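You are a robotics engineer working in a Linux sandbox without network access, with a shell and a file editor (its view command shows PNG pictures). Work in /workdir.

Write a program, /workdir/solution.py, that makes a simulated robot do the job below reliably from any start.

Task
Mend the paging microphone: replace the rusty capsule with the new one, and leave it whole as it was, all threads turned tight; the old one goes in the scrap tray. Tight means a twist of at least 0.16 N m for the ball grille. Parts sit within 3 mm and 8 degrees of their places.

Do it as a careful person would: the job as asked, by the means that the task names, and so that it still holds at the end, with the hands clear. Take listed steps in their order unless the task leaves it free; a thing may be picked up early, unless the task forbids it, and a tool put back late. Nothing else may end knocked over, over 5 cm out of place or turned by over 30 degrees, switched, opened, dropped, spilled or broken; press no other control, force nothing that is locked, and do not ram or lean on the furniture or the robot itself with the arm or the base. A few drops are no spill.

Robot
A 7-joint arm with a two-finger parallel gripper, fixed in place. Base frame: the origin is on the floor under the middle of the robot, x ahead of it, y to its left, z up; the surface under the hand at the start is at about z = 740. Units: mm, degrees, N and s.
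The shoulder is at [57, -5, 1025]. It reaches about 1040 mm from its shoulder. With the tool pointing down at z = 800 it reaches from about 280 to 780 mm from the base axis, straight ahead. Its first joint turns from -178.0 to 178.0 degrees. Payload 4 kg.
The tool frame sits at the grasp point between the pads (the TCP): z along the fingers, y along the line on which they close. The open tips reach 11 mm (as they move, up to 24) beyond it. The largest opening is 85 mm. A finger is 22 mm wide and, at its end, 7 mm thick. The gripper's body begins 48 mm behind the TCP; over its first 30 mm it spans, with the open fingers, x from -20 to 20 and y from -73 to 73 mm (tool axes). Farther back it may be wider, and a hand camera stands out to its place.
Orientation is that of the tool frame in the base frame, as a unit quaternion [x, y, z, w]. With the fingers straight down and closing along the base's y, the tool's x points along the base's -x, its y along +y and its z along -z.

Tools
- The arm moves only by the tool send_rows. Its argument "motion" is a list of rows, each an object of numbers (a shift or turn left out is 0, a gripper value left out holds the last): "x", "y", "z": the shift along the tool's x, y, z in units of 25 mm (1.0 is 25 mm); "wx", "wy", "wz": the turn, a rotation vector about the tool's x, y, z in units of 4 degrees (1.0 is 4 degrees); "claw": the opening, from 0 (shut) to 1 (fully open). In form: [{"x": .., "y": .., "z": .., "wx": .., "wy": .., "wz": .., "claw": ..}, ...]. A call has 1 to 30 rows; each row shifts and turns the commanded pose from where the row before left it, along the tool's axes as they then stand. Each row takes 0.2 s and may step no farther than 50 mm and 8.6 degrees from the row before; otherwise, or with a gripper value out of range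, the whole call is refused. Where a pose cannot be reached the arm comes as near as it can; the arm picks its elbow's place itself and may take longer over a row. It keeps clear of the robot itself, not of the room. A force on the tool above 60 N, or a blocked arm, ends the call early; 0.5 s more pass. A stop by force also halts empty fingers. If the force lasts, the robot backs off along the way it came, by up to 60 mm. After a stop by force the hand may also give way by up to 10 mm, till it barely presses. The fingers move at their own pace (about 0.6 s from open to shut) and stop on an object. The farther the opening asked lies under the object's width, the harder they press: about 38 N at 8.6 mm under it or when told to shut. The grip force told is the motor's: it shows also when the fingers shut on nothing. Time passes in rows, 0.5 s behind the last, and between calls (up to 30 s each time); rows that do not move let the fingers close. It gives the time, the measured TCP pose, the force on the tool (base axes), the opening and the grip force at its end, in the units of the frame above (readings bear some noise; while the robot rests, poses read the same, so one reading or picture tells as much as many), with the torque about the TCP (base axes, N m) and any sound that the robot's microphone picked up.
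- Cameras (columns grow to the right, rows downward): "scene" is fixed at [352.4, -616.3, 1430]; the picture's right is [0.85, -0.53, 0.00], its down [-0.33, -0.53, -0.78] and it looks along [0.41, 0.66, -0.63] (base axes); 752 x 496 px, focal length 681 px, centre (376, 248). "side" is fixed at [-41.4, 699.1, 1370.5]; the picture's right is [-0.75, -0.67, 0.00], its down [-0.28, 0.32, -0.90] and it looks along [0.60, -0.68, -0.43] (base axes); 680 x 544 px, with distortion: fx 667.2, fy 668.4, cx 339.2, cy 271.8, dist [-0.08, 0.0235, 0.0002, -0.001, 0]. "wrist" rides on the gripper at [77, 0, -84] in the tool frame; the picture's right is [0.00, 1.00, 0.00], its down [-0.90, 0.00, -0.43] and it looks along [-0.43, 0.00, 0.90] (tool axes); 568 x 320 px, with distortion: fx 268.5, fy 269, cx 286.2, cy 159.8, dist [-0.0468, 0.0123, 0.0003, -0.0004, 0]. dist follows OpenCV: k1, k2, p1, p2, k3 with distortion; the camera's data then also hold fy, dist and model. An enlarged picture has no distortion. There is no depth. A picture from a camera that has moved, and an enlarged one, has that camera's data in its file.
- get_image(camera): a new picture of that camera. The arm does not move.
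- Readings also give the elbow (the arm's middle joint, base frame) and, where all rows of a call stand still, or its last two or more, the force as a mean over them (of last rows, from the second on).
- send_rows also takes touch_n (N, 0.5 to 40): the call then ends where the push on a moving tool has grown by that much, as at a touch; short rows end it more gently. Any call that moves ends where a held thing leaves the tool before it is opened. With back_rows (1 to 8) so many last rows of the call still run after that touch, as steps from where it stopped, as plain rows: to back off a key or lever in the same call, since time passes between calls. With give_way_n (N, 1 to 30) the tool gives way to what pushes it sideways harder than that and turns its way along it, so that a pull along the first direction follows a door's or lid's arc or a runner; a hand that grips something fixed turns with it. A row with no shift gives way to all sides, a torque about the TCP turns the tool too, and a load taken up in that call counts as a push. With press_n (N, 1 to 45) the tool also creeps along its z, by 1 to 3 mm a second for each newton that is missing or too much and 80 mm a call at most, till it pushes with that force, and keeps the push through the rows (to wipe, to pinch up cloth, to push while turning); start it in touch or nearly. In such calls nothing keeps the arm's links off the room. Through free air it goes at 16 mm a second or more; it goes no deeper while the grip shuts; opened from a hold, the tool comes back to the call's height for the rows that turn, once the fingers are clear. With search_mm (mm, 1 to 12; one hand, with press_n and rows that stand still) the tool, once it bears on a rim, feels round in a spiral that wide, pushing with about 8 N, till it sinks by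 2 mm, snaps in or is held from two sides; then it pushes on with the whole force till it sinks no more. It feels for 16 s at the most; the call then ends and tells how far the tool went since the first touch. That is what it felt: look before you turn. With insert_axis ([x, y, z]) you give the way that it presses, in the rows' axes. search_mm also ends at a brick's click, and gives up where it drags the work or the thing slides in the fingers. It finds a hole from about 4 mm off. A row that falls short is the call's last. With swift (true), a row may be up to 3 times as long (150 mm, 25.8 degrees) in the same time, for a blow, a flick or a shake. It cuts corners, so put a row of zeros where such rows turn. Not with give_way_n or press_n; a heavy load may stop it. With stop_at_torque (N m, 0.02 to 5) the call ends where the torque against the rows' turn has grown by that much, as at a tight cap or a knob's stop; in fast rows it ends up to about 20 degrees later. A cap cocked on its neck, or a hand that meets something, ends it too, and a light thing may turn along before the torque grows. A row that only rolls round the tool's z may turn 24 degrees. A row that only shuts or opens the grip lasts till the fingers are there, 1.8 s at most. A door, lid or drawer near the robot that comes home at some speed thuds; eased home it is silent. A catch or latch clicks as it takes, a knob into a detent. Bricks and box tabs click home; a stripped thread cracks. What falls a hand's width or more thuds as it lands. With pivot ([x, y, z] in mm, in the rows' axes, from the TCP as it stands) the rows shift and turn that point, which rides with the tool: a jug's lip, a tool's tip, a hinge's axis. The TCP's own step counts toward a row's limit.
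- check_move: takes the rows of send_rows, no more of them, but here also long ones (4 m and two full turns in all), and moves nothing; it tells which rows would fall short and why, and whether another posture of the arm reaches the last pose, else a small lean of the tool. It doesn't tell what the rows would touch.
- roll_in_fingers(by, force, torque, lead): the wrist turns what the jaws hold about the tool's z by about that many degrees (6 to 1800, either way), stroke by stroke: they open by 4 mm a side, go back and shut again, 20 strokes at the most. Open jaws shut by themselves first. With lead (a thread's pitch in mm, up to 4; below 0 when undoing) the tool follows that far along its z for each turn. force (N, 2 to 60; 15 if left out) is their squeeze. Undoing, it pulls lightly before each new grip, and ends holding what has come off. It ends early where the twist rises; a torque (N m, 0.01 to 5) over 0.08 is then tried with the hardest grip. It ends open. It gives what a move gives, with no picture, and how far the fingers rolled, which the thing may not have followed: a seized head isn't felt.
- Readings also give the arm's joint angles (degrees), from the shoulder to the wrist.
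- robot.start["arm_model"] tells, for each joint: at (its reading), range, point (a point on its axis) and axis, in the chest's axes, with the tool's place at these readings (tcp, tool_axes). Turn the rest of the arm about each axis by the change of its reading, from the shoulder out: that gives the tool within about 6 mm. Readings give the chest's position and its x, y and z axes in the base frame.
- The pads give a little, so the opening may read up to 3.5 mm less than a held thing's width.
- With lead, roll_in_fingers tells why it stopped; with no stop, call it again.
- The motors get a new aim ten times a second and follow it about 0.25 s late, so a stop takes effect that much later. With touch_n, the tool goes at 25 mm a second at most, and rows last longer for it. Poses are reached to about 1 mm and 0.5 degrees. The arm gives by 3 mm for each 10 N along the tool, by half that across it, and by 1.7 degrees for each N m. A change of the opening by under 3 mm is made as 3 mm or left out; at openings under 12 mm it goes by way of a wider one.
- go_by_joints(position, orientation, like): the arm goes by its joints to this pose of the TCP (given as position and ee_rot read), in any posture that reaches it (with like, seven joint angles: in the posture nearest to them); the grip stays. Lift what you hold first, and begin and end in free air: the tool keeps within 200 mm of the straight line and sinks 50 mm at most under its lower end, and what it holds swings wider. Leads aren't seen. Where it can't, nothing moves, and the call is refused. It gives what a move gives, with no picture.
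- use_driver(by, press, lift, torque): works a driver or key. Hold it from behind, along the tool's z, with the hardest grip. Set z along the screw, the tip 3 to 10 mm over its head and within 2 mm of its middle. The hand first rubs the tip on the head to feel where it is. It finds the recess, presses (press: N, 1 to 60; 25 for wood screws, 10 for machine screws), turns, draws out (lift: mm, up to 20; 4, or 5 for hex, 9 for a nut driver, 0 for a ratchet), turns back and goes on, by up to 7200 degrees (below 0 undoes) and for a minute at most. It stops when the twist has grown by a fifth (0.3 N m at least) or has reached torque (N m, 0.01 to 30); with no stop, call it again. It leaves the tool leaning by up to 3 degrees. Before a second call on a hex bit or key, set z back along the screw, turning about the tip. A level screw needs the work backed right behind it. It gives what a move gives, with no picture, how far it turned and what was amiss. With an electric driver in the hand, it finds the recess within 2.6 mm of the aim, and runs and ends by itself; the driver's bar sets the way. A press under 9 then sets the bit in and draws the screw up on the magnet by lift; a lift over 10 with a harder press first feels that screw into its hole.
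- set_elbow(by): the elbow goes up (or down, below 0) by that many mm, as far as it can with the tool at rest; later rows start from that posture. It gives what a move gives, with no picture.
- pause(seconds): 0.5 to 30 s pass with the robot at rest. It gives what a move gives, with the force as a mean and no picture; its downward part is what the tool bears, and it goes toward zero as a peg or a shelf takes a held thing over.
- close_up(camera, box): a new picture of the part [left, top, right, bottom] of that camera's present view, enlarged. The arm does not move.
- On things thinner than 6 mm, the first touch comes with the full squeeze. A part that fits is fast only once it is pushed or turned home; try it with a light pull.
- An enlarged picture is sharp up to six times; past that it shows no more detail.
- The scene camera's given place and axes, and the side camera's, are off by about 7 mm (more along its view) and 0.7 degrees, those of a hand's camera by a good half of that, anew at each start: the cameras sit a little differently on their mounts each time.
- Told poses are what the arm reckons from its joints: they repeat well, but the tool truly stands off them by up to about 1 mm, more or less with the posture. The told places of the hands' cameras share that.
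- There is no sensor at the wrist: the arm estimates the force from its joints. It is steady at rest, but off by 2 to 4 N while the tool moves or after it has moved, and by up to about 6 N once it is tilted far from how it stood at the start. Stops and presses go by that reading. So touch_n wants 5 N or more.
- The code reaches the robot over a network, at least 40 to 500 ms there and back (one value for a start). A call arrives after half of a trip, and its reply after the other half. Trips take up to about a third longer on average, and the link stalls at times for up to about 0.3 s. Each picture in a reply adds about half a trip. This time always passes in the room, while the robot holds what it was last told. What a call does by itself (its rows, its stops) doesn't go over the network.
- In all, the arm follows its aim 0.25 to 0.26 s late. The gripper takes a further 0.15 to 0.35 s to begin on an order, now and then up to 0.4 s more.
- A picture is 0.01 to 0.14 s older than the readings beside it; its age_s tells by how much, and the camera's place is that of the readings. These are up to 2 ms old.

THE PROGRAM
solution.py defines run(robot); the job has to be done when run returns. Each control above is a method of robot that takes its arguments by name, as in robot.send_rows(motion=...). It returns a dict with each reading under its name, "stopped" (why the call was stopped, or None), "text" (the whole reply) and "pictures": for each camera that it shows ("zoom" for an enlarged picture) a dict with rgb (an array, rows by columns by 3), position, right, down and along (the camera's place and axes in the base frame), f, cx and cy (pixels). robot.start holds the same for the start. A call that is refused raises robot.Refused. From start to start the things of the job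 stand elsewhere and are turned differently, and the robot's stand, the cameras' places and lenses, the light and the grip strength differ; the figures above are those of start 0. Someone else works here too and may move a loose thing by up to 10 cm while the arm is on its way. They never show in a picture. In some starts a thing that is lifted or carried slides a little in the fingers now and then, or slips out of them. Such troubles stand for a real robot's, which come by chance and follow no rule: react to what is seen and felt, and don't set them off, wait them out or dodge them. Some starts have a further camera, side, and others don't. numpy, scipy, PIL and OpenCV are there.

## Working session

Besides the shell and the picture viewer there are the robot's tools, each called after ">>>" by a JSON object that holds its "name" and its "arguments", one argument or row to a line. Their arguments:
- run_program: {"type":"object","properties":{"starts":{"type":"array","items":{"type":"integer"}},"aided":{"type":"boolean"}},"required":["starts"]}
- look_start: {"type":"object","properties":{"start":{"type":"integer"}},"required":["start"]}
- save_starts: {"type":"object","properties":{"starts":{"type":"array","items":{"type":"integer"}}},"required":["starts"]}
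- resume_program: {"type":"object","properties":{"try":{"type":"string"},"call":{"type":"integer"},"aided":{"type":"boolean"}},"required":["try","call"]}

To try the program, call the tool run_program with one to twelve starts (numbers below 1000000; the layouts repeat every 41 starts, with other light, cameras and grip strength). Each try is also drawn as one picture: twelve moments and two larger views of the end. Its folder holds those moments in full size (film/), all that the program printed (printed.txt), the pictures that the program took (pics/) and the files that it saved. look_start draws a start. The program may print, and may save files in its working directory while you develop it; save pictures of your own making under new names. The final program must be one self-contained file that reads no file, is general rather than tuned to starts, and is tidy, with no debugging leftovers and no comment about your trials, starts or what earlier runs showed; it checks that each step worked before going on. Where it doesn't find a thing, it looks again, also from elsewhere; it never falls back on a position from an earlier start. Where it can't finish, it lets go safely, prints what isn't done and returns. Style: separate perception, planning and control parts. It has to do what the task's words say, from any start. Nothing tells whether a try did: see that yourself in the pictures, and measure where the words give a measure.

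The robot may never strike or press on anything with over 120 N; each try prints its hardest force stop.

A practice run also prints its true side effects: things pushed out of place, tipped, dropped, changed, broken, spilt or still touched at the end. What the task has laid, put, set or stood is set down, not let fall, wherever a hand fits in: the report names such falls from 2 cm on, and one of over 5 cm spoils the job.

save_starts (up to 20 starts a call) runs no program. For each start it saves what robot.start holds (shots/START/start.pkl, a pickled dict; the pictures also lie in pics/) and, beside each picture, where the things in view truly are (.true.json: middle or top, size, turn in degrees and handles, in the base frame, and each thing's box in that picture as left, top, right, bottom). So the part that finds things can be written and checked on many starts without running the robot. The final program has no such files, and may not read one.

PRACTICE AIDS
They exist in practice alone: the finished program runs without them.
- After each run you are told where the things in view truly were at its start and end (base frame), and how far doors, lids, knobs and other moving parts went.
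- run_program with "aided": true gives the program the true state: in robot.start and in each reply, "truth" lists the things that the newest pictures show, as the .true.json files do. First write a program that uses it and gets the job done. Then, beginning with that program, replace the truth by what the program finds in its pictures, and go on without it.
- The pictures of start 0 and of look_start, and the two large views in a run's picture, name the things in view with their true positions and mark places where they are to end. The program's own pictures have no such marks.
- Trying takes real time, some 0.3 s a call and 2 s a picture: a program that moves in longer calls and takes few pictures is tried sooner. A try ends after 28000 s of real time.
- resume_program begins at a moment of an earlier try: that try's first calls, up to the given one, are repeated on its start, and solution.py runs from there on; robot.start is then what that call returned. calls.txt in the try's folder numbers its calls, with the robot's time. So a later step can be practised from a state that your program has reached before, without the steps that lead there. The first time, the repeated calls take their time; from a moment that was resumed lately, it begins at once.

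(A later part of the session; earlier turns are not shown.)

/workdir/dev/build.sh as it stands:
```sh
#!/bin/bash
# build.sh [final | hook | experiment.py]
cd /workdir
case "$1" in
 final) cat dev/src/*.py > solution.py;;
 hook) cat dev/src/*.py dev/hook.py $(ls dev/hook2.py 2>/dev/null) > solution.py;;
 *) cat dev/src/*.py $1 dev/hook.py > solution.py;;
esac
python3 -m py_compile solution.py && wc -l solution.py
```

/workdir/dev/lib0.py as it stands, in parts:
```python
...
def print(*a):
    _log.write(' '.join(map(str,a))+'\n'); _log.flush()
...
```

```bash
cd /workdir; cat dev/src/50_arm.py dev/src/60_carrier.py
```

```text
# ======================================================================================
# Control: the arm
# ======================================================================================

class Mishap(Exception):
    """A step has not gone as planned, so that the bench has to be looked at anew."""


class Arm:
    """Moves the tool; keeps the pose that was commanded, the latest reading and the sounds that were heard."""
    ROW_SHIFT, ROW_TURN, ROW_ROLL = 25.0, 7.5, 23.0

    def __init__(self, robot):
        self.robot = robot
        self.reading = robot.start
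        self.aim, self.aim_checks = self.frame, 1
        self.sounds = []

    @property
    def frame(self):
        return Frame(np.array(self.reading['position'], float), Rotation.from_quat(self.reading['ee_rot']).as_matrix())

    @property
    def width(self):
        return self.reading['gripper_width']

    @property
    def squeeze(self):
        return self.reading['finger_force']

    @property
    def torque(self):
        """The torque about the vertical that the work puts on the tool."""
        return self.reading['ft_torque'][2]

    @property
    def is_contorted(self):
        """Whether the elbow has swung far round, or the wrist has flipped over."""
        joints = self.reading['joint angles']
        return abs(joints[2]) > 100 or joints[5] < 0

    def ask(self, control, **arguments):
        """The reply of a control of the robot; a refusal is a mishap."""
        try:
            return getattr(self.robot, control)(**arguments)
        except self.robot.Refused as refusal:
            raise Mishap(f'{control} was refused ({refusal})') from refusal

    def _call(self, control, **arguments):
        """Works a control that gives a new reading, and tells why it was stopped, if it was."""
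        self.reading = self.ask(control, **arguments)
        for line in self.reading['text'].splitlines():
            if line.startswith('heard'):
                self.sounds += re.findall(r'snap|pop', line)
        return self.reading['stopped']

    def _lose_aim(self):
        self.aim, self.aim_checks = self.frame, 0

    def check_aim(self):
        """In free air the measured pose scatters about the commanded one, so it corrects the record of that."""
        gap, turn = self.frame.origin - self.aim.origin, rotation_vector(self.frame.axes @ self.aim.axes.T)
        self.aim_checks = 1 if np.linalg.norm(gap) > 3 or np.linalg.norm(turn) > 2 else min(self.aim_checks + 1, 4)
        self.aim = Frame(self.aim.origin + gap / self.aim_checks, rotation(turn / self.aim_checks) @ self.aim.axes)

    def follow(self, frames, **options):
        """Runs through the frames and tells why the tool was stopped, if it was."""
        for first in range(0, len(frames), 30):
            start, leg = self.aim, frames[first:first + 30]
            stopped = self._call('send_rows', motion=rows_through([start] + leg), **options)
            self.aim = leg[-1]
            if stopped and 'lies on the row' in stopped:
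                way = unit(leg[-1].origin - start.origin)
                self.aim = start.shifted(way * (way @ (self.frame.origin - start.origin)))
            elif stopped or 'press_n' in options or 'give_way_n' in options:
                self._lose_aim()
            if stopped:
                return stopped
        return None

    def move(self, goal, step=ROW_SHIFT, **options):
        """Goes to a goal in free air."""
        stopped = self.follow(straight_path(self.aim, goal, step, self.ROW_TURN), **options)
        if stopped:
            raise Mishap(stopped)
        self.check_aim()

    def rise(self, by, step=ROW_SHIFT, **options):
        self.move(self.aim.shifted(by * UP), step, **options)

    def relax(self):
        """Aims at where the tool is, so that it no longer pulls sideways on a fixed thing that it holds."""
        self.follow([Frame(at_height(self.frame.origin, self.aim.origin[2]), self.aim.axes)])

    def feel(self, goal, force, step=3.0):
        """Goes toward a goal until the tool meets this force; tells whether it was stopped."""
        return bool(self.follow(straight_path(self.aim, goal, step, self.ROW_TURN), touch_n=force))

    def press_down(self, force, rows, **options):
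        down = (-UP @ self.aim.axes).tolist()
        return self.follow([self.aim] * rows, press_n=force, insert_axis=down, **options)

    def roll(self, degrees, step=ROW_ROLL, sink=0.0, **options):
        """Turns the tool about its own z, while it sinks along it."""
        shares = np.linspace(0, 1, int(np.ceil(abs(degrees) / step)) + 1)[1:]
        return self.follow([Frame(self.aim.points(share * sink * UP), self.aim.axes @ rotation(share * degrees * UP))
                            for share in shares], **options)

    def grip(self, opening):
        for _ in range(3):
            if not self._call('send_rows', motion=[{'claw': min(opening / 85, 1.0)}]):
                return
            self._lose_aim()

    def wait(self, seconds):
        self._call('pause', seconds=seconds)

    def can_follow(self, goals):
        """Whether the arm reaches all the way through these goals."""
        path = [self.aim]
        for goal in goals:
            path += straight_path(path[-1], goal, 70, 25)
        return 'fall short' not in self.ask('check_move', motion=rows_through(path)[:30])['text']

    def go_by_joints(self, goal):
        """Goes to a goal high over the bench, with the elbow up and the wrist in the middle of its range."""
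        self._call('go_by_joints', position=goal.origin.tolist(),
                   orientation=Rotation.from_matrix(goal.axes).as_quat().tolist(),
                   like=[azimuth(goal.origin), 30, 0, 70, 0, 80, 0])
        self._lose_aim()


# ======================================================================================
# Control: carrying
# ======================================================================================

class Carrier:
    """Takes the hand over the bench, closes it on parts and puts them down."""
    STAND_OFF = 45.0

    def __init__(self, arm, bench):
        self.arm, self.bench = arm, bench
        self.grip = None

    def straighten(self):
        """Brings a contorted arm back to its usual posture, high over the table."""
        if self.arm.is_contorted:
            self.arm.rise(max(0, 1080 - self.arm.aim.origin[2]))
            self.arm.go_by_joints(above(self.bench.place(-185, 0), 1080))

    def waypoints(self, goal):
        if self.grip is None:
            return route(self.bench, [self.arm.aim, goal], EMPTY_HAND)
        points = self.grip.points
        return route(self.bench, low_stations(self.bench, self.arm.aim, goal, points), points)

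    def travel(self, goal):
        for waypoint in self.waypoints(goal):
            if np.linalg.norm(waypoint.origin - self.arm.aim.origin) > 1 or turn_between(waypoint, self.arm.aim) > 1:
                self.arm.move(waypoint)

    def can_reach(self, frame):
        return self.arm.can_follow(self.waypoints(frame.shifted(self.STAND_OFF * UP)) + [frame])

    def approach(self, frame):
        """Goes the last stretch to a grasp with open fingers, ready to stop at a touch."""
        if self.arm.feel(frame, 8, step=5):
            raise Mishap('the hand met something on its way to a grasp')

    def close_on(self, grip):
        """Shuts the fingers and tells whether they found the part between them."""
        if not grip.part.give:
            self.arm.grip(0)
            return 2 * grip.part.radius - 4.5 < self.arm.width < grip.width + 3
        for firmer in (0, 3):
            self.arm.grip(grip.width - grip.part.give - firmer)
            self.arm.wait(1.5)
            if self.arm.squeeze > 0.45:
                return True
        return False

    def take_hold(self, grip, pose):
        """Notes that the fingers now hold a part which they have closed on at this pose."""
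        centre = self.arm.frame.to_tool(pose).centre * [1, 0, 1]
        self.grip = replace(grip, pose=Pose(centre, grip.pose.axis), leeway=2)
        self.bench.loose.pop(grip.part, None)

    def lower(self, frame, beyond):
        """Lowers what is held to a frame, and a little beyond, until it rests; tells how high above it that is.

        The force reading wanders, so a stop short of the frame counts only if a firmer touch gets no further.
        """
        height = np.inf
        for force in (6, 9, 9, 9, 9):
            stopped = self.arm.feel(frame.shifted(-beyond * UP), force)
            before, height = height, self.arm.frame.origin[2] - frame.origin[2]
            if not stopped or height < 2 or before - height < 2:
                break
        return height

    def lift_clear(self):
        self.arm.rise(np.clip(1000 - self.arm.aim.origin[2], 0, self.STAND_OFF))

    def let_go(self, gap=12):
        self.arm.grip(self.arm.width + gap)
        self.grip = None
        self.lift_clear()

    def set_down(self, spots):
        """Sets what is held down on the first of these spots that takes it.

        A touch that comes early means a thing in the way; at the same height twice, a part that has slid down.
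        """
        last_height = np.inf
        for spot in spots:
            frame = plan_setting_down(self.bench, self.grip, spot)
            if frame is None or not self.can_reach(frame):
                continue
            self.travel(frame.shifted(32 * UP))
            height = self.lower(frame, beyond=5)
            if height < 14 or abs(height - last_height) < 2:
                self.bench.loose[self.grip.part] = frame.to_base(self.grip.pose)
                self.let_go()
                return
            self.bench.blocked.append(spot)
            last_height = height
        raise Mishap(f'there is no room to set the {self.grip.part.name} down')

    def park(self):
        self.set_down(parking_spots(self.bench, self.grip.part))

    def unload(self):
        """The last resort: lowers what is held to the table, however it sits in the fingers, and lets it go."""
        frame = above(parking_spots(self.bench, self.grip.part)[0], TABLE_TOP + fingertip_reach(self.arm.width) + 2)
        self.travel(frame.shifted(self.STAND_OFF * UP))
        self.lower(frame, beyond=0)
        self.let_go()
```

```bash
cd /workdir; ls runs/031_start11731; cat runs/031_start11731/printed.txt; sed -n 362,392p runs/031_start11731/calls.txt | cut -c1-260
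```

```text
calls.txt
film
film.png
pics
printed.txt
solution.py
Mishap: stopped in row 5: the held thing left the tool; the commanded pose is now the measured one
Mishap: the new capsule has come loose
Mishap: the ball grille did not slide over the foam liner
Mishap: stopped in row 5: the held thing left the tool; the commanded pose is now the measured one
The microphone is mended.
362 613.2 s send_rows
363 618.0 s send_rows
364 619.6 s send_rows
365 621.3 s send_rows
366 621.6 s close_up
367 622.0 s check_move
368 623.0 s send_rows
369 624.0 s send_rows
370 625.4 s send_rows
371 627.0 s send_rows
372 644.4 s send_rows
373 645.3 s send_rows
374 647.1 s send_rows
375 648.2 s send_rows
376 651.8 s send_rows
377 652.0 s close_up
378 652.4 s close_up
379 656.3 s send_rows
380 656.5 s close_up
381 656.9 s close_up
382 658.3 s send_rows
383 658.5 s close_up
384 660.8 s send_rows
385 661.9 s send_rows
386 662.2 s close_up
387 666.3 s send_rows
388 666.6 s close_up
389 669.7 s send_rows
390 669.9 s get_image
391 671.2 s send_rows
392 671.5 s get_image
```

```bash
cd /workdir; ls runs | sed 's/_start.*//' | sort | uniq -c | tail -12; grep -l search_mm runs/0{22,23,24,25,26,27,28,29,30}*/log.txt 2>/dev/null | head -30; cat dev/hook2.py | head -120
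```

```text
     12 026
     10 027
     12 028
     12 029
      1 030
     12 031
      2 032
      1 033
      1 034
      1 035
      1 036
      1 037
runs/022_start69/log.txt
runs/024_start103/log.txt
runs/024_start111/log.txt
runs/025_start103/log.txt
runs/025_start105/log.txt
runs/025_start107/log.txt
runs/025_start111/log.txt
runs/026_start114/log.txt
runs/026_start117/log.txt
runs/026_start118/log.txt
runs/026_start121/log.txt
runs/026_start124/log.txt
runs/027_start103/log.txt
runs/027_start110/log.txt
runs/027_start111/log.txt
runs/027_start127/log.txt
runs/027_start128/log.txt
runs/028_start132/log.txt
runs/028_start136/log.txt
runs/029_start143/log.txt
runs/029_start148/log.txt
runs/029_start151/log.txt
def _T(n):
    t=ROBOT.truth.get(n); return None if t is None else np.array(t['centre'])
def _err(part,pose):
    if pose is None: return 'None'
    t=ROBOT.truth.get(part.name)
    return f"{pose.centre} tilt{pose.tilt:.0f} h{heading_of(pose.axis):.0f}"+(f" err{pose.centre-t['centre']} ttilt{t['tilt']}" if t else '')
def _wrap(cls,name,after=None,before=None):
    fn=getattr(cls,name)
    def w(self,*a,**k):
        old=ROBOT.tag; ROBOT.tag=name
        if before: before(self,*a,**k)
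        try: r=fn(self,*a,**k)
        except Mishap as e:
            if not hasattr(e,'seen'): e.seen=1; log('!! MISHAP in',name,e)
            raise
        finally: ROBOT.tag=old
        if after: after(self,r,*a,**k)
        return r
    setattr(cls,name,w)
def _cal(s,r):
    b=s.bench; log('# cal mount',np.array2string(s.eyes.first_view.mount,precision=2),'mic',b.microphone,'board',b.board.centre,'tray',b.tray and b.tray.centre,'holder',b.holder and b.holder.centre,'cap',b.loose.get(NEW_CAPSULE) and b.loose[NEW_CAPSULE].centre)
_wrap(Scout,'calibrate',_cal)
_wrap(Scout,'examine',lambda s,r,part,point: log('# examine',part.name,point,'->',_err(part,r)))
_wrap(Scout,'look_again',lambda s,r,part,pose: log('# again',part.name,_err(part,r),'d',r.centre-pose.centre))
_wrap(Scout,'inspect_neck',lambda s,r: log('# neck',r[0] and r[0].name,r[0] and _err(*r)))
_wrap(Scout,'find_microphone',lambda s,r,*a: log('# mic',s.bench.microphone,_T('paging microphone'),ROBOT.truth.get('paging microphone',{}).get('yaw')))
_wrap(Scout,'find_tray',lambda s,r: log('# tray',s.bench.tray.centre,_T('scrap tray')))
for _n in 'take_off scrap fit_capsule press_capsule fit_foam fit_grille tighten'.split():
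    _wrap(Repair,_n,before=lambda s,_n=_n: log('## STEP',_n,[p.name for p in s.bench.stack],s.arm.sounds,'t',s.arm.reading['t']))
_wrap(Repair,'try_twist',lambda s,r: log('# twist',round(r,2)))
_wrap(Repair,'back_off')
_wrap(Carrier,'lower',lambda s,r,*a,**k: log('# lower',round(r,1)))
def _inhand(s,*a,**k):
    g=s.grip
    if not g: return
    c=s.arm.frame.to_base(g.pose); _EYES[0].close(c.centre,g.part.radius+14); t=ROBOT.truth.get(g.part.name)
    log('# inhand',g.part.name,g.pose.centre,np.array2string(g.pose.axis,precision=2),'slide',t and s.arm.frame.to_tool(Pose(np.array(t['centre']))).centre-g.pose.centre,'tilt',round(c.tilt),t and t['tilt'])
_wrap(Carrier,'lower',before=_inhand)
_EYES=[]; _wrap(Eyes,'__init__',lambda s,r,*a: _EYES.append(s))
_pg=plan_grasps
def plan_grasps(*a):
    G=_pg(*a)
    for g in G[:1]:
        ax=g.grip.pose.axis; log('# plan',len(G),f"sl{np.degrees(np.arccos(-ax[2])):.0f}{'E' if abs(ax[1])>.5 else ''} le{lean_of(g.frame):.0f} tw{attitude(g.frame)[0]:.0f} ro{roll_of(g.frame):.2f} op{g.opening:.0f} c{g.cost:.1f} strain{strain(g.frame):.2f}")
    return G
_wrap(Scout,'sees_foam_under_grille',lambda s,r: log('# foamcheck',r,_T('foam liner')))
_wrap(Scout,'sees_scrap_in_tray',lambda s,r: log('# traycheck',r,_T('rusty capsule')))
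```

```bash
cd /workdir; cat dev/src/62_scout.py
```

```text
# ======================================================================================
# Control: looking
# ======================================================================================

def survey(arm, eyes):
    """Finds the board roughly with the fixed cameras, then the board and the microphone from above."""
    hint = match(eyes.fixed(), BOARD, np.array([600, 0, BOARD_TOP]), 450).centre
    for aside, nearer in ((0, 0), (0, 120), (-200, 60), (200, 60), (-400, 100), (400, 100)):
        spot = hint + [-nearer, aside, 0]
        arm.go_by_joints(viewpoint(None, spot, 325, twist=0, lean=20))
        views = [eyes.wide()]
        board = match(views, BOARD, spot, 250)
        microphone = measure_microphone(views, board.centre, 220, height_slack=10)
        if microphone is not None:
            return Bench(board, microphone, stack=[RUSTY_CAPSULE, FOAM, GRILLE])
    raise Mishap('the microphone is nowhere to be seen')


class Scout:
    """Takes the wrist camera to where things can be seen, and keeps the record of the bench up to date."""

    def __init__(self, carrier, eyes):
        self.carrier, self.eyes, self.bench = carrier, eyes, carrier.bench
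        self.calibrated = False

    def face(self, point, distance, twist, lean=0):
        self.carrier.straighten()
        self.carrier.travel(viewpoint(self.bench, point, distance, twist, lean))

    def both_sides(self):
        """Two headings of the camera that tell depth between them, the nearer one first."""
        return (55, -55) if attitude(self.carrier.arm.aim)[0] > 0 else (-55, 55)

    def calibrate(self):
        """Looks at the microphone from all round, which tells the camera's mount and the layout of the board."""
        bench, views = self.bench, []
        for distance, twist in ((280, 0), (280, 120), (190, 120), (190, 0), (280, -120), (190, -120)):
            self.face(bench.microphone, distance, twist)
            views.append(self.eyes.wide())
        microphone = self.eyes.calibrate(views, bench.microphone)
        if microphone is None:
            raise Mishap('the microphone does not show clearly')
        self.calibrated = True
        bench.microphone = microphone
        bench.board = measure_fixture(views, BOARD, bench.board.centre, 60) or bench.board
        bench.tray = measure_fixture(views, TRAY, bench.board.centre, 260)
        bench.holder = measure_fixture(views, HOLDER, bench.board.centre, 260)
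        sightings = [point for view in views for point in bench.sightings(view, NEW_CAPSULE)[:1]]
        if sightings:
            bench.loose[NEW_CAPSULE] = Pose(np.median(sightings, axis=0))

    def lookouts(self, near=None, distances=(260,)):
        """Wide views, first of the surroundings of a point, then of the whole work area from several sides."""
        for distance in distances if near is not None else ():
            self.face(at_height(near, BOARD_TOP), distance, 0, lean=15 if distance > 200 else 0)
            yield self.eyes.wide()
        for back, left, twist in ((0, 0, 0), (-180, 0, 0), (-60, -150, 90), (-60, 150, -90), (-60, 0, 140),
                                  (-60, -260, -60), (-60, 260, 60)):
            self.face(self.bench.place(back, left), 290, twist, lean=15)
            yield self.eyes.wide()

    def find_microphone(self, twist):
        """Measures the microphone's place from right above, after a search if it is no longer there."""
        bench, lookouts = self.bench, self.lookouts(self.bench.microphone)
        while True:
            self.face(bench.microphone, 190, twist)
            view = self.eyes.close(bench.microphone + 10 * UP, 72)
            found = fit([view], BASE, Pose(bench.microphone), shift=(6, 6, 0), reach=7)
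            if found.support > 0.5:
                bench.microphone = found.pose.centre
                return
            places = (measure_microphone([view], bench.microphone, 150) for view in lookouts)
            place = next((place for place in places if place is not None), None)
            if place is None:
                raise Mishap('the microphone is nowhere to be seen')
            bench.microphone = place

    def find_tray(self):
        bench = self.bench
        near = bench.tray.centre if bench.tray else None
        for view in self.lookouts(near, distances=(120, 260)):
            tray = measure_fixture([view], TRAY, bench.board.centre, 330)
            if tray:
                bench.tray = tray
                return view
        raise Mishap('the scrap tray is nowhere to be seen')

    def inspect_neck(self):
        """The uppermost part on the microphone and its pose; (None, None) for the rusty capsule or for none."""
        parts = (GRILLE, FOAM) if RUSTY_CAPSULE in self.bench.stack else (GRILLE, FOAM, NEW_CAPSULE)
        views = []
        for twist in self.both_sides():
            self.find_microphone(twist)
            views.append(self.eyes.close(at_height(self.bench.microphone, GRILLE.seat), 38))
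        return part_on_neck(views, self.bench.microphone, parts)

    def sees_foam_under_grille(self):
        """Whether the foam liner stands on the microphone, under the grille that the hand has lifted off it."""
        view = self.eyes.close(at_height(self.bench.microphone, GRILLE.seat), 38)
        held = self.carrier.arm.frame.to_base(self.carrier.grip.pose)
        view.hide(held.frame.points(1.06 * GRILLE.shape.surface))
        return part_on_neck([view], self.bench.microphone, [FOAM])[0] is FOAM

    def sees_scrap_in_tray(self):
        view = self.find_tray()
        return holds_something(view, self.bench.tray)

    def close_view(self, look, point, margin):
        return self.bench.screened(self.eyes.close(point, look.radius + margin), look)

    def examine(self, part, point):
        """The pose of a loose part that is about at this point, or None if it is not."""
        look, (first, second) = self.bench.look_of(part, point), self.both_sides()
        for _ in range(2):
            self.face(point, 110, first)
            views = [self.close_view(look, point, 24)]
            pixels = blobs(views[0], look, point)
            if not pixels:
                return None
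            aim, point = point, views[0].point_at(pixels[0], point[2])
            if level_distance(aim, point) < 20:
                break
        self.face(point, 110, second)
        views.append(self.close_view(look, point, 24))
        return pose_on_bench(views, look, pixels[0], self.bench.floor(point))

    def find(self, part):
        """The pose of a loose part, which is looked for where it was last seen and then everywhere."""
        last = self.bench.loose.pop(part, None)
        views = self.lookouts(last and last.centre)
        leads = (point for view in views for point in self.bench.sightings(view, part)[:3])
        for point in itertools.chain([last.centre] if last else [], leads):
            pose = self.examine(part, point)
            if pose:
                self.bench.loose[part] = pose
                return pose
        raise Mishap(f'the {part.name} is nowhere to be seen')

    def look_again(self, part, pose):
        """A loose part's pose as seen from where the hand is now, provided that it has stayed in its place."""
        look = self.bench.look_of(part, pose.centre)
        views = [self.close_view(look, pose.centre, 14)]
        found = fit(views, look.shape, pose, shift=(3, 3, 0), turn=(0, 0, 4), reach=4)
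        shift = level_distance(found.pose.centre, pose.centre)
        if not shown_in_all(views, look, found.pose) or shift > 3 + part.radius / 7:
            raise Mishap(f'the {part.name} has been moved')
        return found.pose
```

```bash
cd /workdir; python3 - <<'E'
import glob,re
n=0
for f in sorted(glob.glob('runs/02[4-9]*/log.txt')):
    L=open(f).read().split('\n')
    for i,l in enumerate(L):
        if l.startswith('# inhand ball') : 
            pass
        if 'search_mm' in l and "'press_n': 6" in l.replace('=',"': ").replace("''","'") or ('search_mm' in l and 'press_n=6' in l):
            ih=[x for x in L[max(0,i-12):i] if x.startswith('# inhand')]
            lo=[x for x in L[max(0,i-3):i] if x.startswith('# lower')]
            l2=re.sub(r' q \[[^]]*\]','',l); l2=re.sub(r'\s+',' ',l2)
            print(f[5:17],lo and lo[-1],ih and re.sub(r'\s+',' ',ih[-1])[-42:],'|',l2[:260]); n+=1
print(n)
E
```

```text
025_start103 # lower 35.4 . -0. -1.] slide [ 0.2 -0. 0.4] tilt 0 180 |  [383] n3 {'press_n': 6, 'insert_axis': [0.0, -0.0, 1.0], 'search_mm': 4} t 694.4 p [638.1, -231.5, 901.9] tw151 le0 F [-0.46, 0.79, 4.11] Tz 0.04 w 49.9 32.7 the tool went since the first touch: [1.7, -9.7, -1.6]
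025_start103 # lower 34.0  -0. -1.] slide [ 0.9 -0. -0.2] tilt 0 179 |  [423] n3 {'press_n': 6, 'insert_axis': [0.0, 0.0, 1.0], 'search_mm': 4} t 773.8 p [636.9, -220.0, 901.3] tw150 le0 F [-0.42, 1.27, 4.05] Tz 0.04 w 51.3 34.6 the tool went since the first touch: [0.9, 0.2, -0.8]
025_start103 # lower 34.5  -0. -1.] slide [ 0.5 -0.1 0.9] tilt 0 179 |  [463] n3 {'press_n': 6, 'insert_axis': [-0.0, -0.0, 1.0], 'search_mm': 4} t 853.7 p [636.0, -221.0, 900.5] tw150 le1 F [0.01, 1.18, 4.1] Tz -0.15 w 50.4 31.5 the tool went since the first touch: [0.3, 0.4, -1.7]
025_start103 # lower 35.9  -0. -1.] slide [ 0.2 -0.1 0.5] tilt 0 179 |  [502] n3 {'press_n': 6, 'insert_axis': [0.0, -0.0, 1.0], 'search_mm': 4} t 931.5 p [639.7, -229.6, 901.5] tw151 le0 F [-0.41, 0.82, 3.97] Tz 0.01 w 51.7 34.4 the tool went since the first touch: [3.8, -7.8, -2.5]
025_start105 # lower 34.3  -0. -1.] slide [-1.1 -0.4 0.2] tilt 0 180 |  [513] n3 {'press_n': 6, 'insert_axis': [0.0, -0.0, 1.0], 'search_mm': 4} t 947.5 p [535.2, -69.7, 902.4] tw150 le0 F [-0.77, 0.9, 5.56] Tz -0.01 w 51.2 40.5 the tool went since the first touch: [-0.4, -0.2, -0.5]
025_start105 # lower 34.3 . -0. -1.] slide [-0.4 0.3 0.5] tilt 0 179 |  [553] n3 {'press_n': 6, 'insert_axis': [0.0, -0.0, 1.0], 'search_mm': 4} t 1032.2 p [537.8, -63.8, 902.4] tw149 le0 F [-0.73, 1.25, 5.77] Tz 0.04 w 50.2 39.2 the tool went since the first touch: [2.9, 6.3, -1.2]
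025_start105 # lower 33.8  -0. -1.] slide [-0.2 -0.5 0. ] tilt 0 178 |  [593] n3 {'press_n': 6, 'insert_axis': [-0.0, 0.0, 1.0], 'search_mm': 4} t 1116.8 p [535.3, -70.7, 901.9] tw149 le0 F [-0.54, 1.21, 5.45] Tz 0.08 w 51.2 39.2 the tool went since the first touch: [-0.8, -0.2, -0.6]
025_start105 # lower 34.3 . -0. -1.] slide [-0.7 0.3 0.4] tilt 0 179 |  [633] n3 {'press_n': 6, 'insert_axis': [-0.0, -0.0, 1.0], 'search_mm': 4} t 1201.3 p [534.7, -70.4, 901.7] tw150 le1 F [-1.14, 1.36, 5.55] Tz 0.0 w 51.5 40.1 the tool went since the first touch: [-0.6, -0.3, -0.5]
025_start107 # lower 33.1 -0. -1.] slide [-0.5 -0.3 -1.2] tilt 0 173 |  [344] n3 {'press_n': 6, 'insert_axis': [-0.0, -0.0, 1.0], 'search_mm': 4} t 548.8 p [635.6, -166.7, 901.2] tw149 le0 F [-1.33, 0.11, 4.99] Tz -0.08 w 49.7 40.9 the tool went since the first touch: [1.1, 2.1, -0.4]
025_start107 # lower 34.1 0. -0. -1.] slide [ 1. -1. 1.6] tilt 0 179 |  [384] n3 {'press_n': 6, 'insert_axis': [-0.0, 0.0, 1.0], 'search_mm': 4} t 619.5 p [635.3, -167.2, 901.5] tw150 le0 F [-1.43, 0.22, 5.12] Tz 0.05 w 51.5 42.8 the tool went since the first touch: [0.4, 1.8, -0.4]
025_start107 # lower 34.2 . -0. -1.] slide [ 0.6 -1. 0.4] tilt 0 178 |  [424] n3 {'press_n': 6, 'insert_axis': [0.0, 0.0, 1.0], 'search_mm': 4} t 688.9 p [635.0, -168.6, 901.6] tw149 le1 F [-1.15, 0.07, 5.43] Tz 0.07 w 50.4 39.4 the tool went since the first touch: [-0.4, -0.3, -0.6]
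025_start107 # lower 48.9  -0. -1.] slide [-1. -0.8 14.7] tilt 0 166 |  [463] n3 {'press_n': 6, 'insert_axis': [0.0, -0.0, 1.0], 'search_mm': 4} t 757.6 p [635.6, -168.7, 916.2] tw150 le1 F [-1.67, 0.19, 5.51] Tz -0.01 w 48.3 39.1 the tool went since the first touch: [0.3, 0.5, -0.5]
026_start121 # lower 34.3 0. -0. -1.] slide [-0.3 0.6 -0.4] tilt 0 7 |  [234] n3 {'press_n': 6, 'insert_axis': [-0.0, -0.0, 1.0], 'search_mm': 4} t 386.0 p [583.5, -122.2, 875.1] tw150 le0 F [0.5, 0.65, 2.95] Tz 0.13 w 49.6 33.3 ST 3: it sank and bears again, or is held fr the tool went since the first touch: [-3.0, -1.5, -27.6]
027_start127 # lower 34.7 . -0. -1.] slide [-0.5 -0.6 -0.3] tilt 0 7 |  [409] n3 {'press_n': 6, 'insert_axis': [0.0, 0.0, 1.0], 'search_mm': 4} t 630.3 p [684.3, -218.8, 875.5] tw150 le0 F [-0.83, -0.94, 3.95] Tz 0.14 w 49.7 25.9 ST 3: it sank and bears again, or is held fr the tool went since the first touch: [-3.1, -0.9, -27.1]
029_start151 # lower 15.5  -0. -1.] slide [-10.4 -0.3 0.1] tilt 0 25 |  [87] n3 {'press_n': 6, 'insert_axis': [0.0, -0.0, 1.0], 'search_mm': 4} t 173.3 p [680.5, -73.2, 883.5] tw-59 le1 F [-2.45, -1.88, 6.74] Tz 0.17 w 48.7 31.2 ST 3: it sank and bears again, or is held fr the tool went since the first touch: [-3.2, -1.7, -5.2]
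15
```

```bash
cd /workdir; python3 - <<'E'
import glob,re
rows=[]
for f in sorted(glob.glob('runs/02[4-9]*/log.txt')):
    L=open(f).read().split('\n')
    step=None
    for i,l in enumerate(L):
        if l.startswith('## STEP'): step=l.split()[2]
        if l.startswith('# inhand ball') and step=='fit_grille':
            t=l.split()[-2:]
            if t[0]!='0' or t[1]=='None' or float(t[1])>60: continue
            # widths since the closing
            ws=[]
            for x in reversed(L[:i]):
                m=re.search(r' w ([\d.]+) ([\d.-]+)',x)
                if m:
                    if float(m.group(1))>55: break
                    ws.append((float(m.group(1)),float(m.group(2))))
            lo=next((x.split()[2] for x in L[i:i+12] if x.startswith('# lower')),None)
            rows.append((float(t[1]),ws[-1],ws[0],lo,f[5:17]))
rows.sort(key=lambda r:r[2][0])
for r in rows: print(r[0],r[1],r[2][0],r[3],end=' | ')
E
grep -n "GRILLE" dev/src/30_things.py dev/src/44_grasps.py dev/src/42_hand.py
```

```text
7.0 (50.0, 34.9) 49.6 34.3 | 7.0 (50.0, 26.9) 49.7 34.7 | 6.0 (50.0, 33.8) 49.7 7.2 | 3.0 (49.9, 31.6) 49.9 0.8 | 1.0 (51.3, 43.9) 49.9 3.2 | 1.0 (50.9, 35.6) 49.9 7.3 | 1.0 (49.9, 41.9) 49.9 1.0 | 0.0 (50.0, 34.4) 50.0 4.1 | 5.0 (50.4, 26.3) 50.0 3.6 | 0.0 (50.0, 27.2) 50.0 0.6 | 3.0 (50.0, 26.8) 50.0 6.9 | 0.0 (50.0, 31.5) 50.0 7.0 | 4.0 (50.1, 32.9) 50.1 1.2 | 1.0 (51.2, 32.4) 50.1 3.3 | 0.0 (50.7, 31.8) 50.1 6.9 | 0.0 (50.3, 31.3) 50.3 4.5 | 1.0 (50.4, 32.2) 50.4 3.0 | 0.0 (50.7, 31.6) 50.4 2.7 | 4.0 (50.4, 27.0) 50.4 1.3 | 1.0 (51.3, 25.9) 50.4 4.5 | 1.0 (50.4, 36.6) 50.4 -0.3 | 0.0 (50.4, 33.1) 50.4 -0.6 | 1.0 (50.4, 28.6) 50.4 0.4 | 1.0 (51.2, 29.1) 50.4 3.2 | 1.0 (51.1, 35.0) 50.5 3.4 | 1.0 (51.5, 38.7) 50.7 5.0 | 0.0 (51.2, 33.7) 50.7 3.2 | 0.0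 (51.7, 38.1) 50.8 3.3 | 0.0 (50.8, 35.4) 50.8 3.3 | 0.0 (50.9, 35.9) 50.9 5.8 | 0.0 (51.1, 33.4) 51.1 3.9 | 1.0 (51.1, 30.7) 51.1 6.9 | 1.0 (51.1, 38.8) 51.1 3.0 | 1.0 (51.2, 35.9) 51.2 3.2 | 0.0 (51.2, 43.0) 51.2 5.8 | 0.0 (51.2, 41.4) 51.2 3.4 | 5.0 (51.2, 26.5) 51.2 0.5 | 0.0 (51.2, 33.7) 51.2 2.9 | 0.0 (51.2, 34.0) 51.2 3.2 | 1.0 (51.2, 43.9) 51.2 6.3 | 1.0 (51.6, 32.2) 51.2 6.8 | 0.0 (51.5, 36.3) 51.2 2.9 | 0.0 (51.2, 41.7) 51.2 7.0 | 0.0 (51.3, 35.0) 51.3 3.2 | 1.0 (51.3, 42.2) 51.3 6.5 | 0.0 (51.3, 36.5) 51.3 2.4 | 0.0 (51.4, 31.3) 51.4 4.2 | 0.0 (51.5, 40.1) 51.5 5.1 | 5.0 (51.5, 32.4) 51.5 0.5 | 1.0 (51.5, 26.5) 51.5 4.4 | 0.0 (51.5, 35.6) 51.5 3.1 | 1.0 (51.6, 28.4) 51.6 3.0 | 1.0 (51.6, 32.0) 51.6 0.8 | dev/src/30_things.py:38:GRILLE_RESTS = (0, 108.7, 142.5, 180)       # the tilts at which it comes to rest on a level surface
dev/src/30_things.py:39:GRILLE = Part('ball grille', Solid(revolved(*BALL, (25.7, -1.5), (25.7, 1.5), (15.5, -24.5)), speckle, 0.06, play=0.5),
dev/src/30_things.py:41:              seat=BOARD_TOP + 115, lying_tilt=GRILLE_RESTS[1])
dev/src/30_things.py:206:    rest = min(GRILLE_RESTS, key=lambda tilt: abs(tilt - pose.tilt))
dev/src/30_things.py:234:    if part is GRILLE:
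dev/src/30_things.py:269:                    turn=0 if part is GRILLE else 3) for lift in (0, 12, 24)]
dev/src/44_grasps.py:110:    if abs(grip.pose.axis[2]) > 0.8 and grip.part is not GRILLE:
dev/src/44_grasps.py:113:    return (frame_for(UP) if grip.part is GRILLE else None) or frame_for(*lying)
dev/src/44_grasps.py:133:    others, most_lean = (ball_grips(part), 68) if part is GRILLE else ([*side_grips(part), *rough_grips(part)], 52)
```

```bash
cd /workdir; cat dev/src/44_grasps.py; sed -n 1,200p dev/src/30_things.py | grep -n -A14 "^class Part"; cat dev/e16.py; sed -n 1,60p dev/hook.py
```

```text
# ======================================================================================
# Planning: grasps and places
# ======================================================================================

@dataclass(frozen=True, eq=False)
class Grip:
    """A way to hold a part: its pose in the tool frame, and its width between the pads."""
    part: Part
    pose: Pose
    width: float
    weakness: float = 0.0
    fit_to_mount: bool = True
    leeway: float = 0.0         # once the part is in the hand, it may sit so far off the pose that was planned for

    @property
    def points(self):
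        """Points of the hand and of the rims of the held part, in the tool frame."""
        rims = revolved((self.part.radius, -self.part.half_length), (self.part.radius, self.part.half_length))
        return np.vstack([finger_points(self.width), HAND_BODY, self.pose.frame.points(rims[::6])])

    def frames(self, target, most_lean):
        """The tool frames in which the held part has the target pose, all round its axis."""
        turns = rotation(np.outer(np.arange(0, 360, 10), UP))
        return [Frame(target.centre - axes @ self.pose.centre, axes)
                for axes in frame_about(target.axis) @ turns @ frame_about(self.pose.axis).T
                if -axes[2, 2] >= np.cos(np.radians(most_lean))]


@dataclass(frozen=True)
class Grasp:
    grip: Grip
    frame: Frame
    opening: float
    cost: float

    @property
    def way_out(self):
        """The steepest direction in which the part leaves the open fingers."""
        closing = self.frame.axes[:, 1]
        return unit(UP - closing * (closing @ UP))


def top_grip(part):
    return Grip(part, Pose(part.grip_height * UP, -UP), 2 * part.radius)


def side_grips(part):
    """Grips across the part, with the fingers slanted to its axis and the camera looking at its side."""
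    width, (low, high) = 2 * part.radius, part.holdable
    tip, run = fingertip_reach(width), np.arange(-40, 40, 0.5)
    forms = [*itertools.product((15, 30), (12, 15)),
             *itertools.product((40, 50, 60, 75, 90, 110, 135, -90, -110, -130), (4, 6, 8))]
    for slant, depth in forms:
        axis = rotation([0, slant, 0]) @ -UP
        deeper = unit(UP - axis * axis[2])
        line = deeper * (tip * deeper[2] + PAD_HALF_WIDTH * abs(deeper[0]) - depth) + np.outer(run, axis)
        chord = line[(np.abs(line[:, 0]) <= PAD_HALF_WIDTH) & (line[:, 2] <= tip)]
        half = len(chord) / 4
        for station in np.arange(low + 2, high, 3.0):
            held = min(station + half, high) - max(station - half, low)
            centre = chord.mean(0) - station * axis
            lowest = ((finger_points(width) - centre) @ axis).min()
            if held >= 7:
                yield Grip(part, Pose(centre, axis), width, 6 / held + 2 / depth, lowest > low + 1.5)


def rough_grips(part):
    """Grips on either end, from end to end or askew, which serve to take a part out of a tight place."""
    for end, offset, higher in itertools.product((-1, 1), (0, -6, 6), (0, 7)):
        pose = Pose(np.array([offset, 0, part.grip_height + higher]), end * UP)
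        yield Grip(part, pose, 2 * part.radius, 1 + (abs(offset) + higher) / 6)
    angles = (90, -90) if part.give else (90, -90, 20, -20, 160, -160, 35, -35, 145, -145, 75, -75, 105, -105)
    for depth, offset, angle in itertools.product((5, 8), (0, -4, 4), angles):
        axis = bearing(angle)
        width = 2 * float(np.abs(axis[:2]) @ [part.radius, part.half_length])
        pose = Pose(np.array([offset, 0, fingertip_reach(width) - depth]), axis)
        yield Grip(part, pose, width, 1 + 2 / depth + abs(offset) / 10 + 3 * abs(axis[0] * axis[1]), False)


def ball_grips(part):
    """Grips on the grille with the fingers slanted to its axis, best on its band, which serve to stand it up."""
    for slant, side, skew in itertools.product(range(15, 150, 15), (-1, 1), (0, 45, -45)):
        pose = Pose(part.grip_height * UP, rotation(skew * UP) @ rotation([0, side * slant, 0]) @ -UP)
        yield Grip(part, pose, 2 * part.radius, abs(skew) / 30, False)


def easiest_frame(bench, grip, targets, most_lean, most_strain):
    """The tool frame that brings a held part to one of the target poses with the least strain, or None."""
    frames = [frame for target in targets for frame in grip.frames(target, most_lean)]
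    for frame in sorted(frames, key=lambda frame: strain(frame) + 3 * roll_of(frame)):
        is_easy = strain(frame) < most_strain + grip.leeway / 5
        if is_easy and room(bench, grip.part, frame, grip.width + 10, grip.width) >= -grip.leeway:
            return frame
    return None


def plan_mounting(bench, grip):
    """The tool frame that holds the part in its seat on the microphone, or None if the grip is no good for it."""
    if not grip.fit_to_mount:
        return None
    return easiest_frame(bench, grip, [grip.part.seated(bench.microphone)], 76, 1)


def plan_setting_down(bench, grip, spot):
    """The tool frame that stands the part on a spot, or else lays it there so that it is easy to take up."""
    def frame_for(*axes):
        targets = [Pose(at_height(spot, bench.floor(spot) + grip.part.rest_height(axis)), axis) for axis in axes]
        return easiest_frame(bench, grip, targets, 52, 3)

    if abs(grip.pose.axis[2]) > 0.8 and grip.part is not GRILLE:
        return frame_for(-np.sign(grip.pose.axis[2]) * UP)
    lying = [tilted(grip.part.lying_tilt, azimuth(spot) + side * 110) for side in (-1, 1)]
    return (frame_for(UP) if grip.part is GRILLE else None) or frame_for(*lying)


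def sequel_cost(bench, grip):
    """How awkward it is to bring a part held like this to where it belongs; None if it can't even be put down."""
    if grip.part is RUSTY_CAPSULE:
        frame = plan_setting_down(bench, grip, bench.tray.centre)
    else:
        frame = plan_mounting(bench, grip)
    if frame:
        return strain(frame) + lean_of(frame) / 50
    frame = plan_setting_down(bench, grip, parking_spots(bench, grip.part)[0])
    if frame is None:
        return None
    needs_two_more = frame.to_base(grip.pose).tilt > 100
    return 4.5 + strain(frame) + 5 * needs_two_more


def plan_grasps(bench, part, pose):
    """The grasps of a loose part, the best first."""
    others, most_lean = (ball_grips(part), 68) if part is GRILLE else ([*side_grips(part), *rough_grips(part)], 52)
    options = []
    for grip in (top_grip(part), *others):
        frames = [frame for frame in grip.frames(pose, most_lean) if roll_of(frame) < 0.45 and strain(frame) < 3]
        sequel = sequel_cost(bench, grip) if frames else None
        for frame in frames if sequel is not None else []:
            cost = grip.weakness + sequel + strain(frame) + 4 * roll_of(frame)
            options += [Grasp(grip, frame, min(grip.width + gap, 85), cost + 5 / gap) for gap in part.gaps]
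    grasps = []
    for grasp in sorted(options, key=lambda grasp: grasp.cost):
        spare = min(room(bench, part, grasp.frame.shifted(back * grasp.way_out), grasp.opening, grasp.grip.width)
                    for back in (0, 10))
        if spare >= 0:
            grasps.append(replace(grasp, cost=grasp.cost + 1 / (1 + spare)))
        if len(grasps) >= 12:
            break
    return sorted(grasps, key=lambda grasp: grasp.cost)


def parking_spots(bench, part):
    """Spots on the table in front of the board, those with the most room round them first."""
    spots = [bench.place(back, left) for back in (-185, -200) for left in (120, -120, 0, 60, -60, 180, -180)]
    others = [pose.centre for other, pose in bench.loose.items() if other is not part] + bench.blocked
    return sorted(spots, key=lambda spot: -min([115] + [level_distance(spot, other) for other in others]))


14:class Part:
15-    """A round part of the microphone. Heights along its axis are counted from its middle."""
16-    name: str
17-    shape: object               # what is fitted to the pictures
18-    ends: tuple                 # the shapes that tell its two ends apart
19-    stands_out: float           # by how much its cue exceeds that of its surroundings
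20-    radius: float
21-    half_length: float
22-    holdable: tuple             # the stretch of its axis that the pads may hold
23-    grip_height: float          # the TCP's height when it is held from above
24-    gaps: tuple                 # by how much the fingers may open beyond its width to take it
25-    give: float                 # how far it is squeezed if it is soft; a hard part gets the full grip
26-    seat: float                 # the height of its middle on the microphone, in the base frame
27-    lying_tilt: float = 90.0    # the tilt of its axis when it rests on its side
28-
def run(robot):
    a=Arm(robot); e=Eyes(a,robot.start['pictures'])
    c=a.frame.points(np.array([0,0,4.]))
    e.close(c-30*UP,70); e.wide()
    log('# hand',a.frame.origin,attitude(a.frame),a.width)
    for n,t in ROBOT.truth.items():
        if n in('ball grille','foam liner','paging microphone','new capsule'): log('#',n,t['centre'],t['tilt'],t.get('foot_top_z'),a.frame.to_tool(Pose(np.array(t['centre']))).centre)


# ---- dev hook ----
import pickle as _pickle
_log=open('log.txt','w')
np.set_printoptions(precision=1,suppress=True,linewidth=200)
def log(*a):
    _log.write(' '.join(map(str,a))+'\n'); _log.flush()
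class _Cut(Exception): pass
class _Proxy:
    def __init__(s,robot):
        s._r=robot; s.start=robot.start; s.Refused=robot.Refused; s.last=robot.start; s.truth={}; s.n=0; s.tag=''; s.np=0; s.cap=900
    def __getattr__(s,name):
        fn=getattr(s._r,name)
        def call(**k):
            if s.last.get('t',0)>s.cap: raise _Cut()
            r=fn(**k); s.n+=1
            if 'position' in r: s.last=r
            if r.get('truth') and r.get('pictures'): s.truth={t['name']:t for t in r['truth'] if 'centre' in t}
            if name in('get_image','close_up'):
                pc=r['pictures']['zoom' if name=='close_up' else k['camera']]; f=f'p{s.n:03d}{s.tag}'; s.lastpic=f
                _pickle.dump(dict(pic=pc,last={a:b for a,b in s.last.items() if a not in('pictures','truth')},truth=r.get('truth')),open(f+'.pkl','wb'))
                log(f'  [{s.n}] pic',k['camera'],k.get('box',''))
            elif name=='check_move': log(f'  [{s.n}] check_move',r['text'].replace('\n',' | ')[:400])
            else:
                kk={a:(np.round(b,2).tolist() if not isinstance(b,bool) else b) for a,b in k.items() if a not in('motion','position','orientation','like')}
                m=k.get('motion',[]); d=f"n{len(m)}"+(f" claw{m[0]['claw']*85:.1f}" if m and 'claw' in m[0] else '')+(f" roll{sum(x['wz'] for x in m)*4:.0f}" if m and 'wz' in m[0] and 'x' not in m[0] else '')
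                extra=[l for l in r['text'].split('\n') if not l.startswith(('t:','position','ee_rot','force:','ft_torque','gripper_w','finger_f','joint ang','elbow','chest','joints allow','mean force','stopped'))]
                F=Frame(np.array(r['position']),Rotation.from_quat(r['ee_rot']).as_matrix()); tw,le=attitude(F)
                log(f'  [{s.n}]',name if name!='send_rows' else d,kk or '','t',r.get('t'),'p',r.get('position'),f'tw{tw:.0f} le{np.linalg.norm(le):.0f}','F',r.get('mean force',r.get('force')),'Tz',r['ft_torque'][2],'w',r.get('gripper_width'),r.get('finger_force'),'q',np.round(r.get('joint angles')).astype(int).tolist(),str(r.get('stopped') or '').replace('stopped in row','ST').replace('the force on the tool changed by as much as was asked','touch')[:44],*extra[:3])
            return r
        return call
_run=run
def run(robot):
    global ROBOT
    ROBOT=_Proxy(robot)
    if 'scene' not in (robot.start.get('pictures') or {}):
        ROBOT.start=dict(robot.start,pictures={c:robot.get_image(camera=c)['pictures'][c] for c in ('wrist','scene')})
    try: _run(ROBOT)
    except _Cut: print('CUT OFF')
```

```bash
cd /workdir; sed -i 's/s.cap=900/s.cap=1700/' dev/hook.py; dev/build.sh hook
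```

```text
1983 solution.py
```

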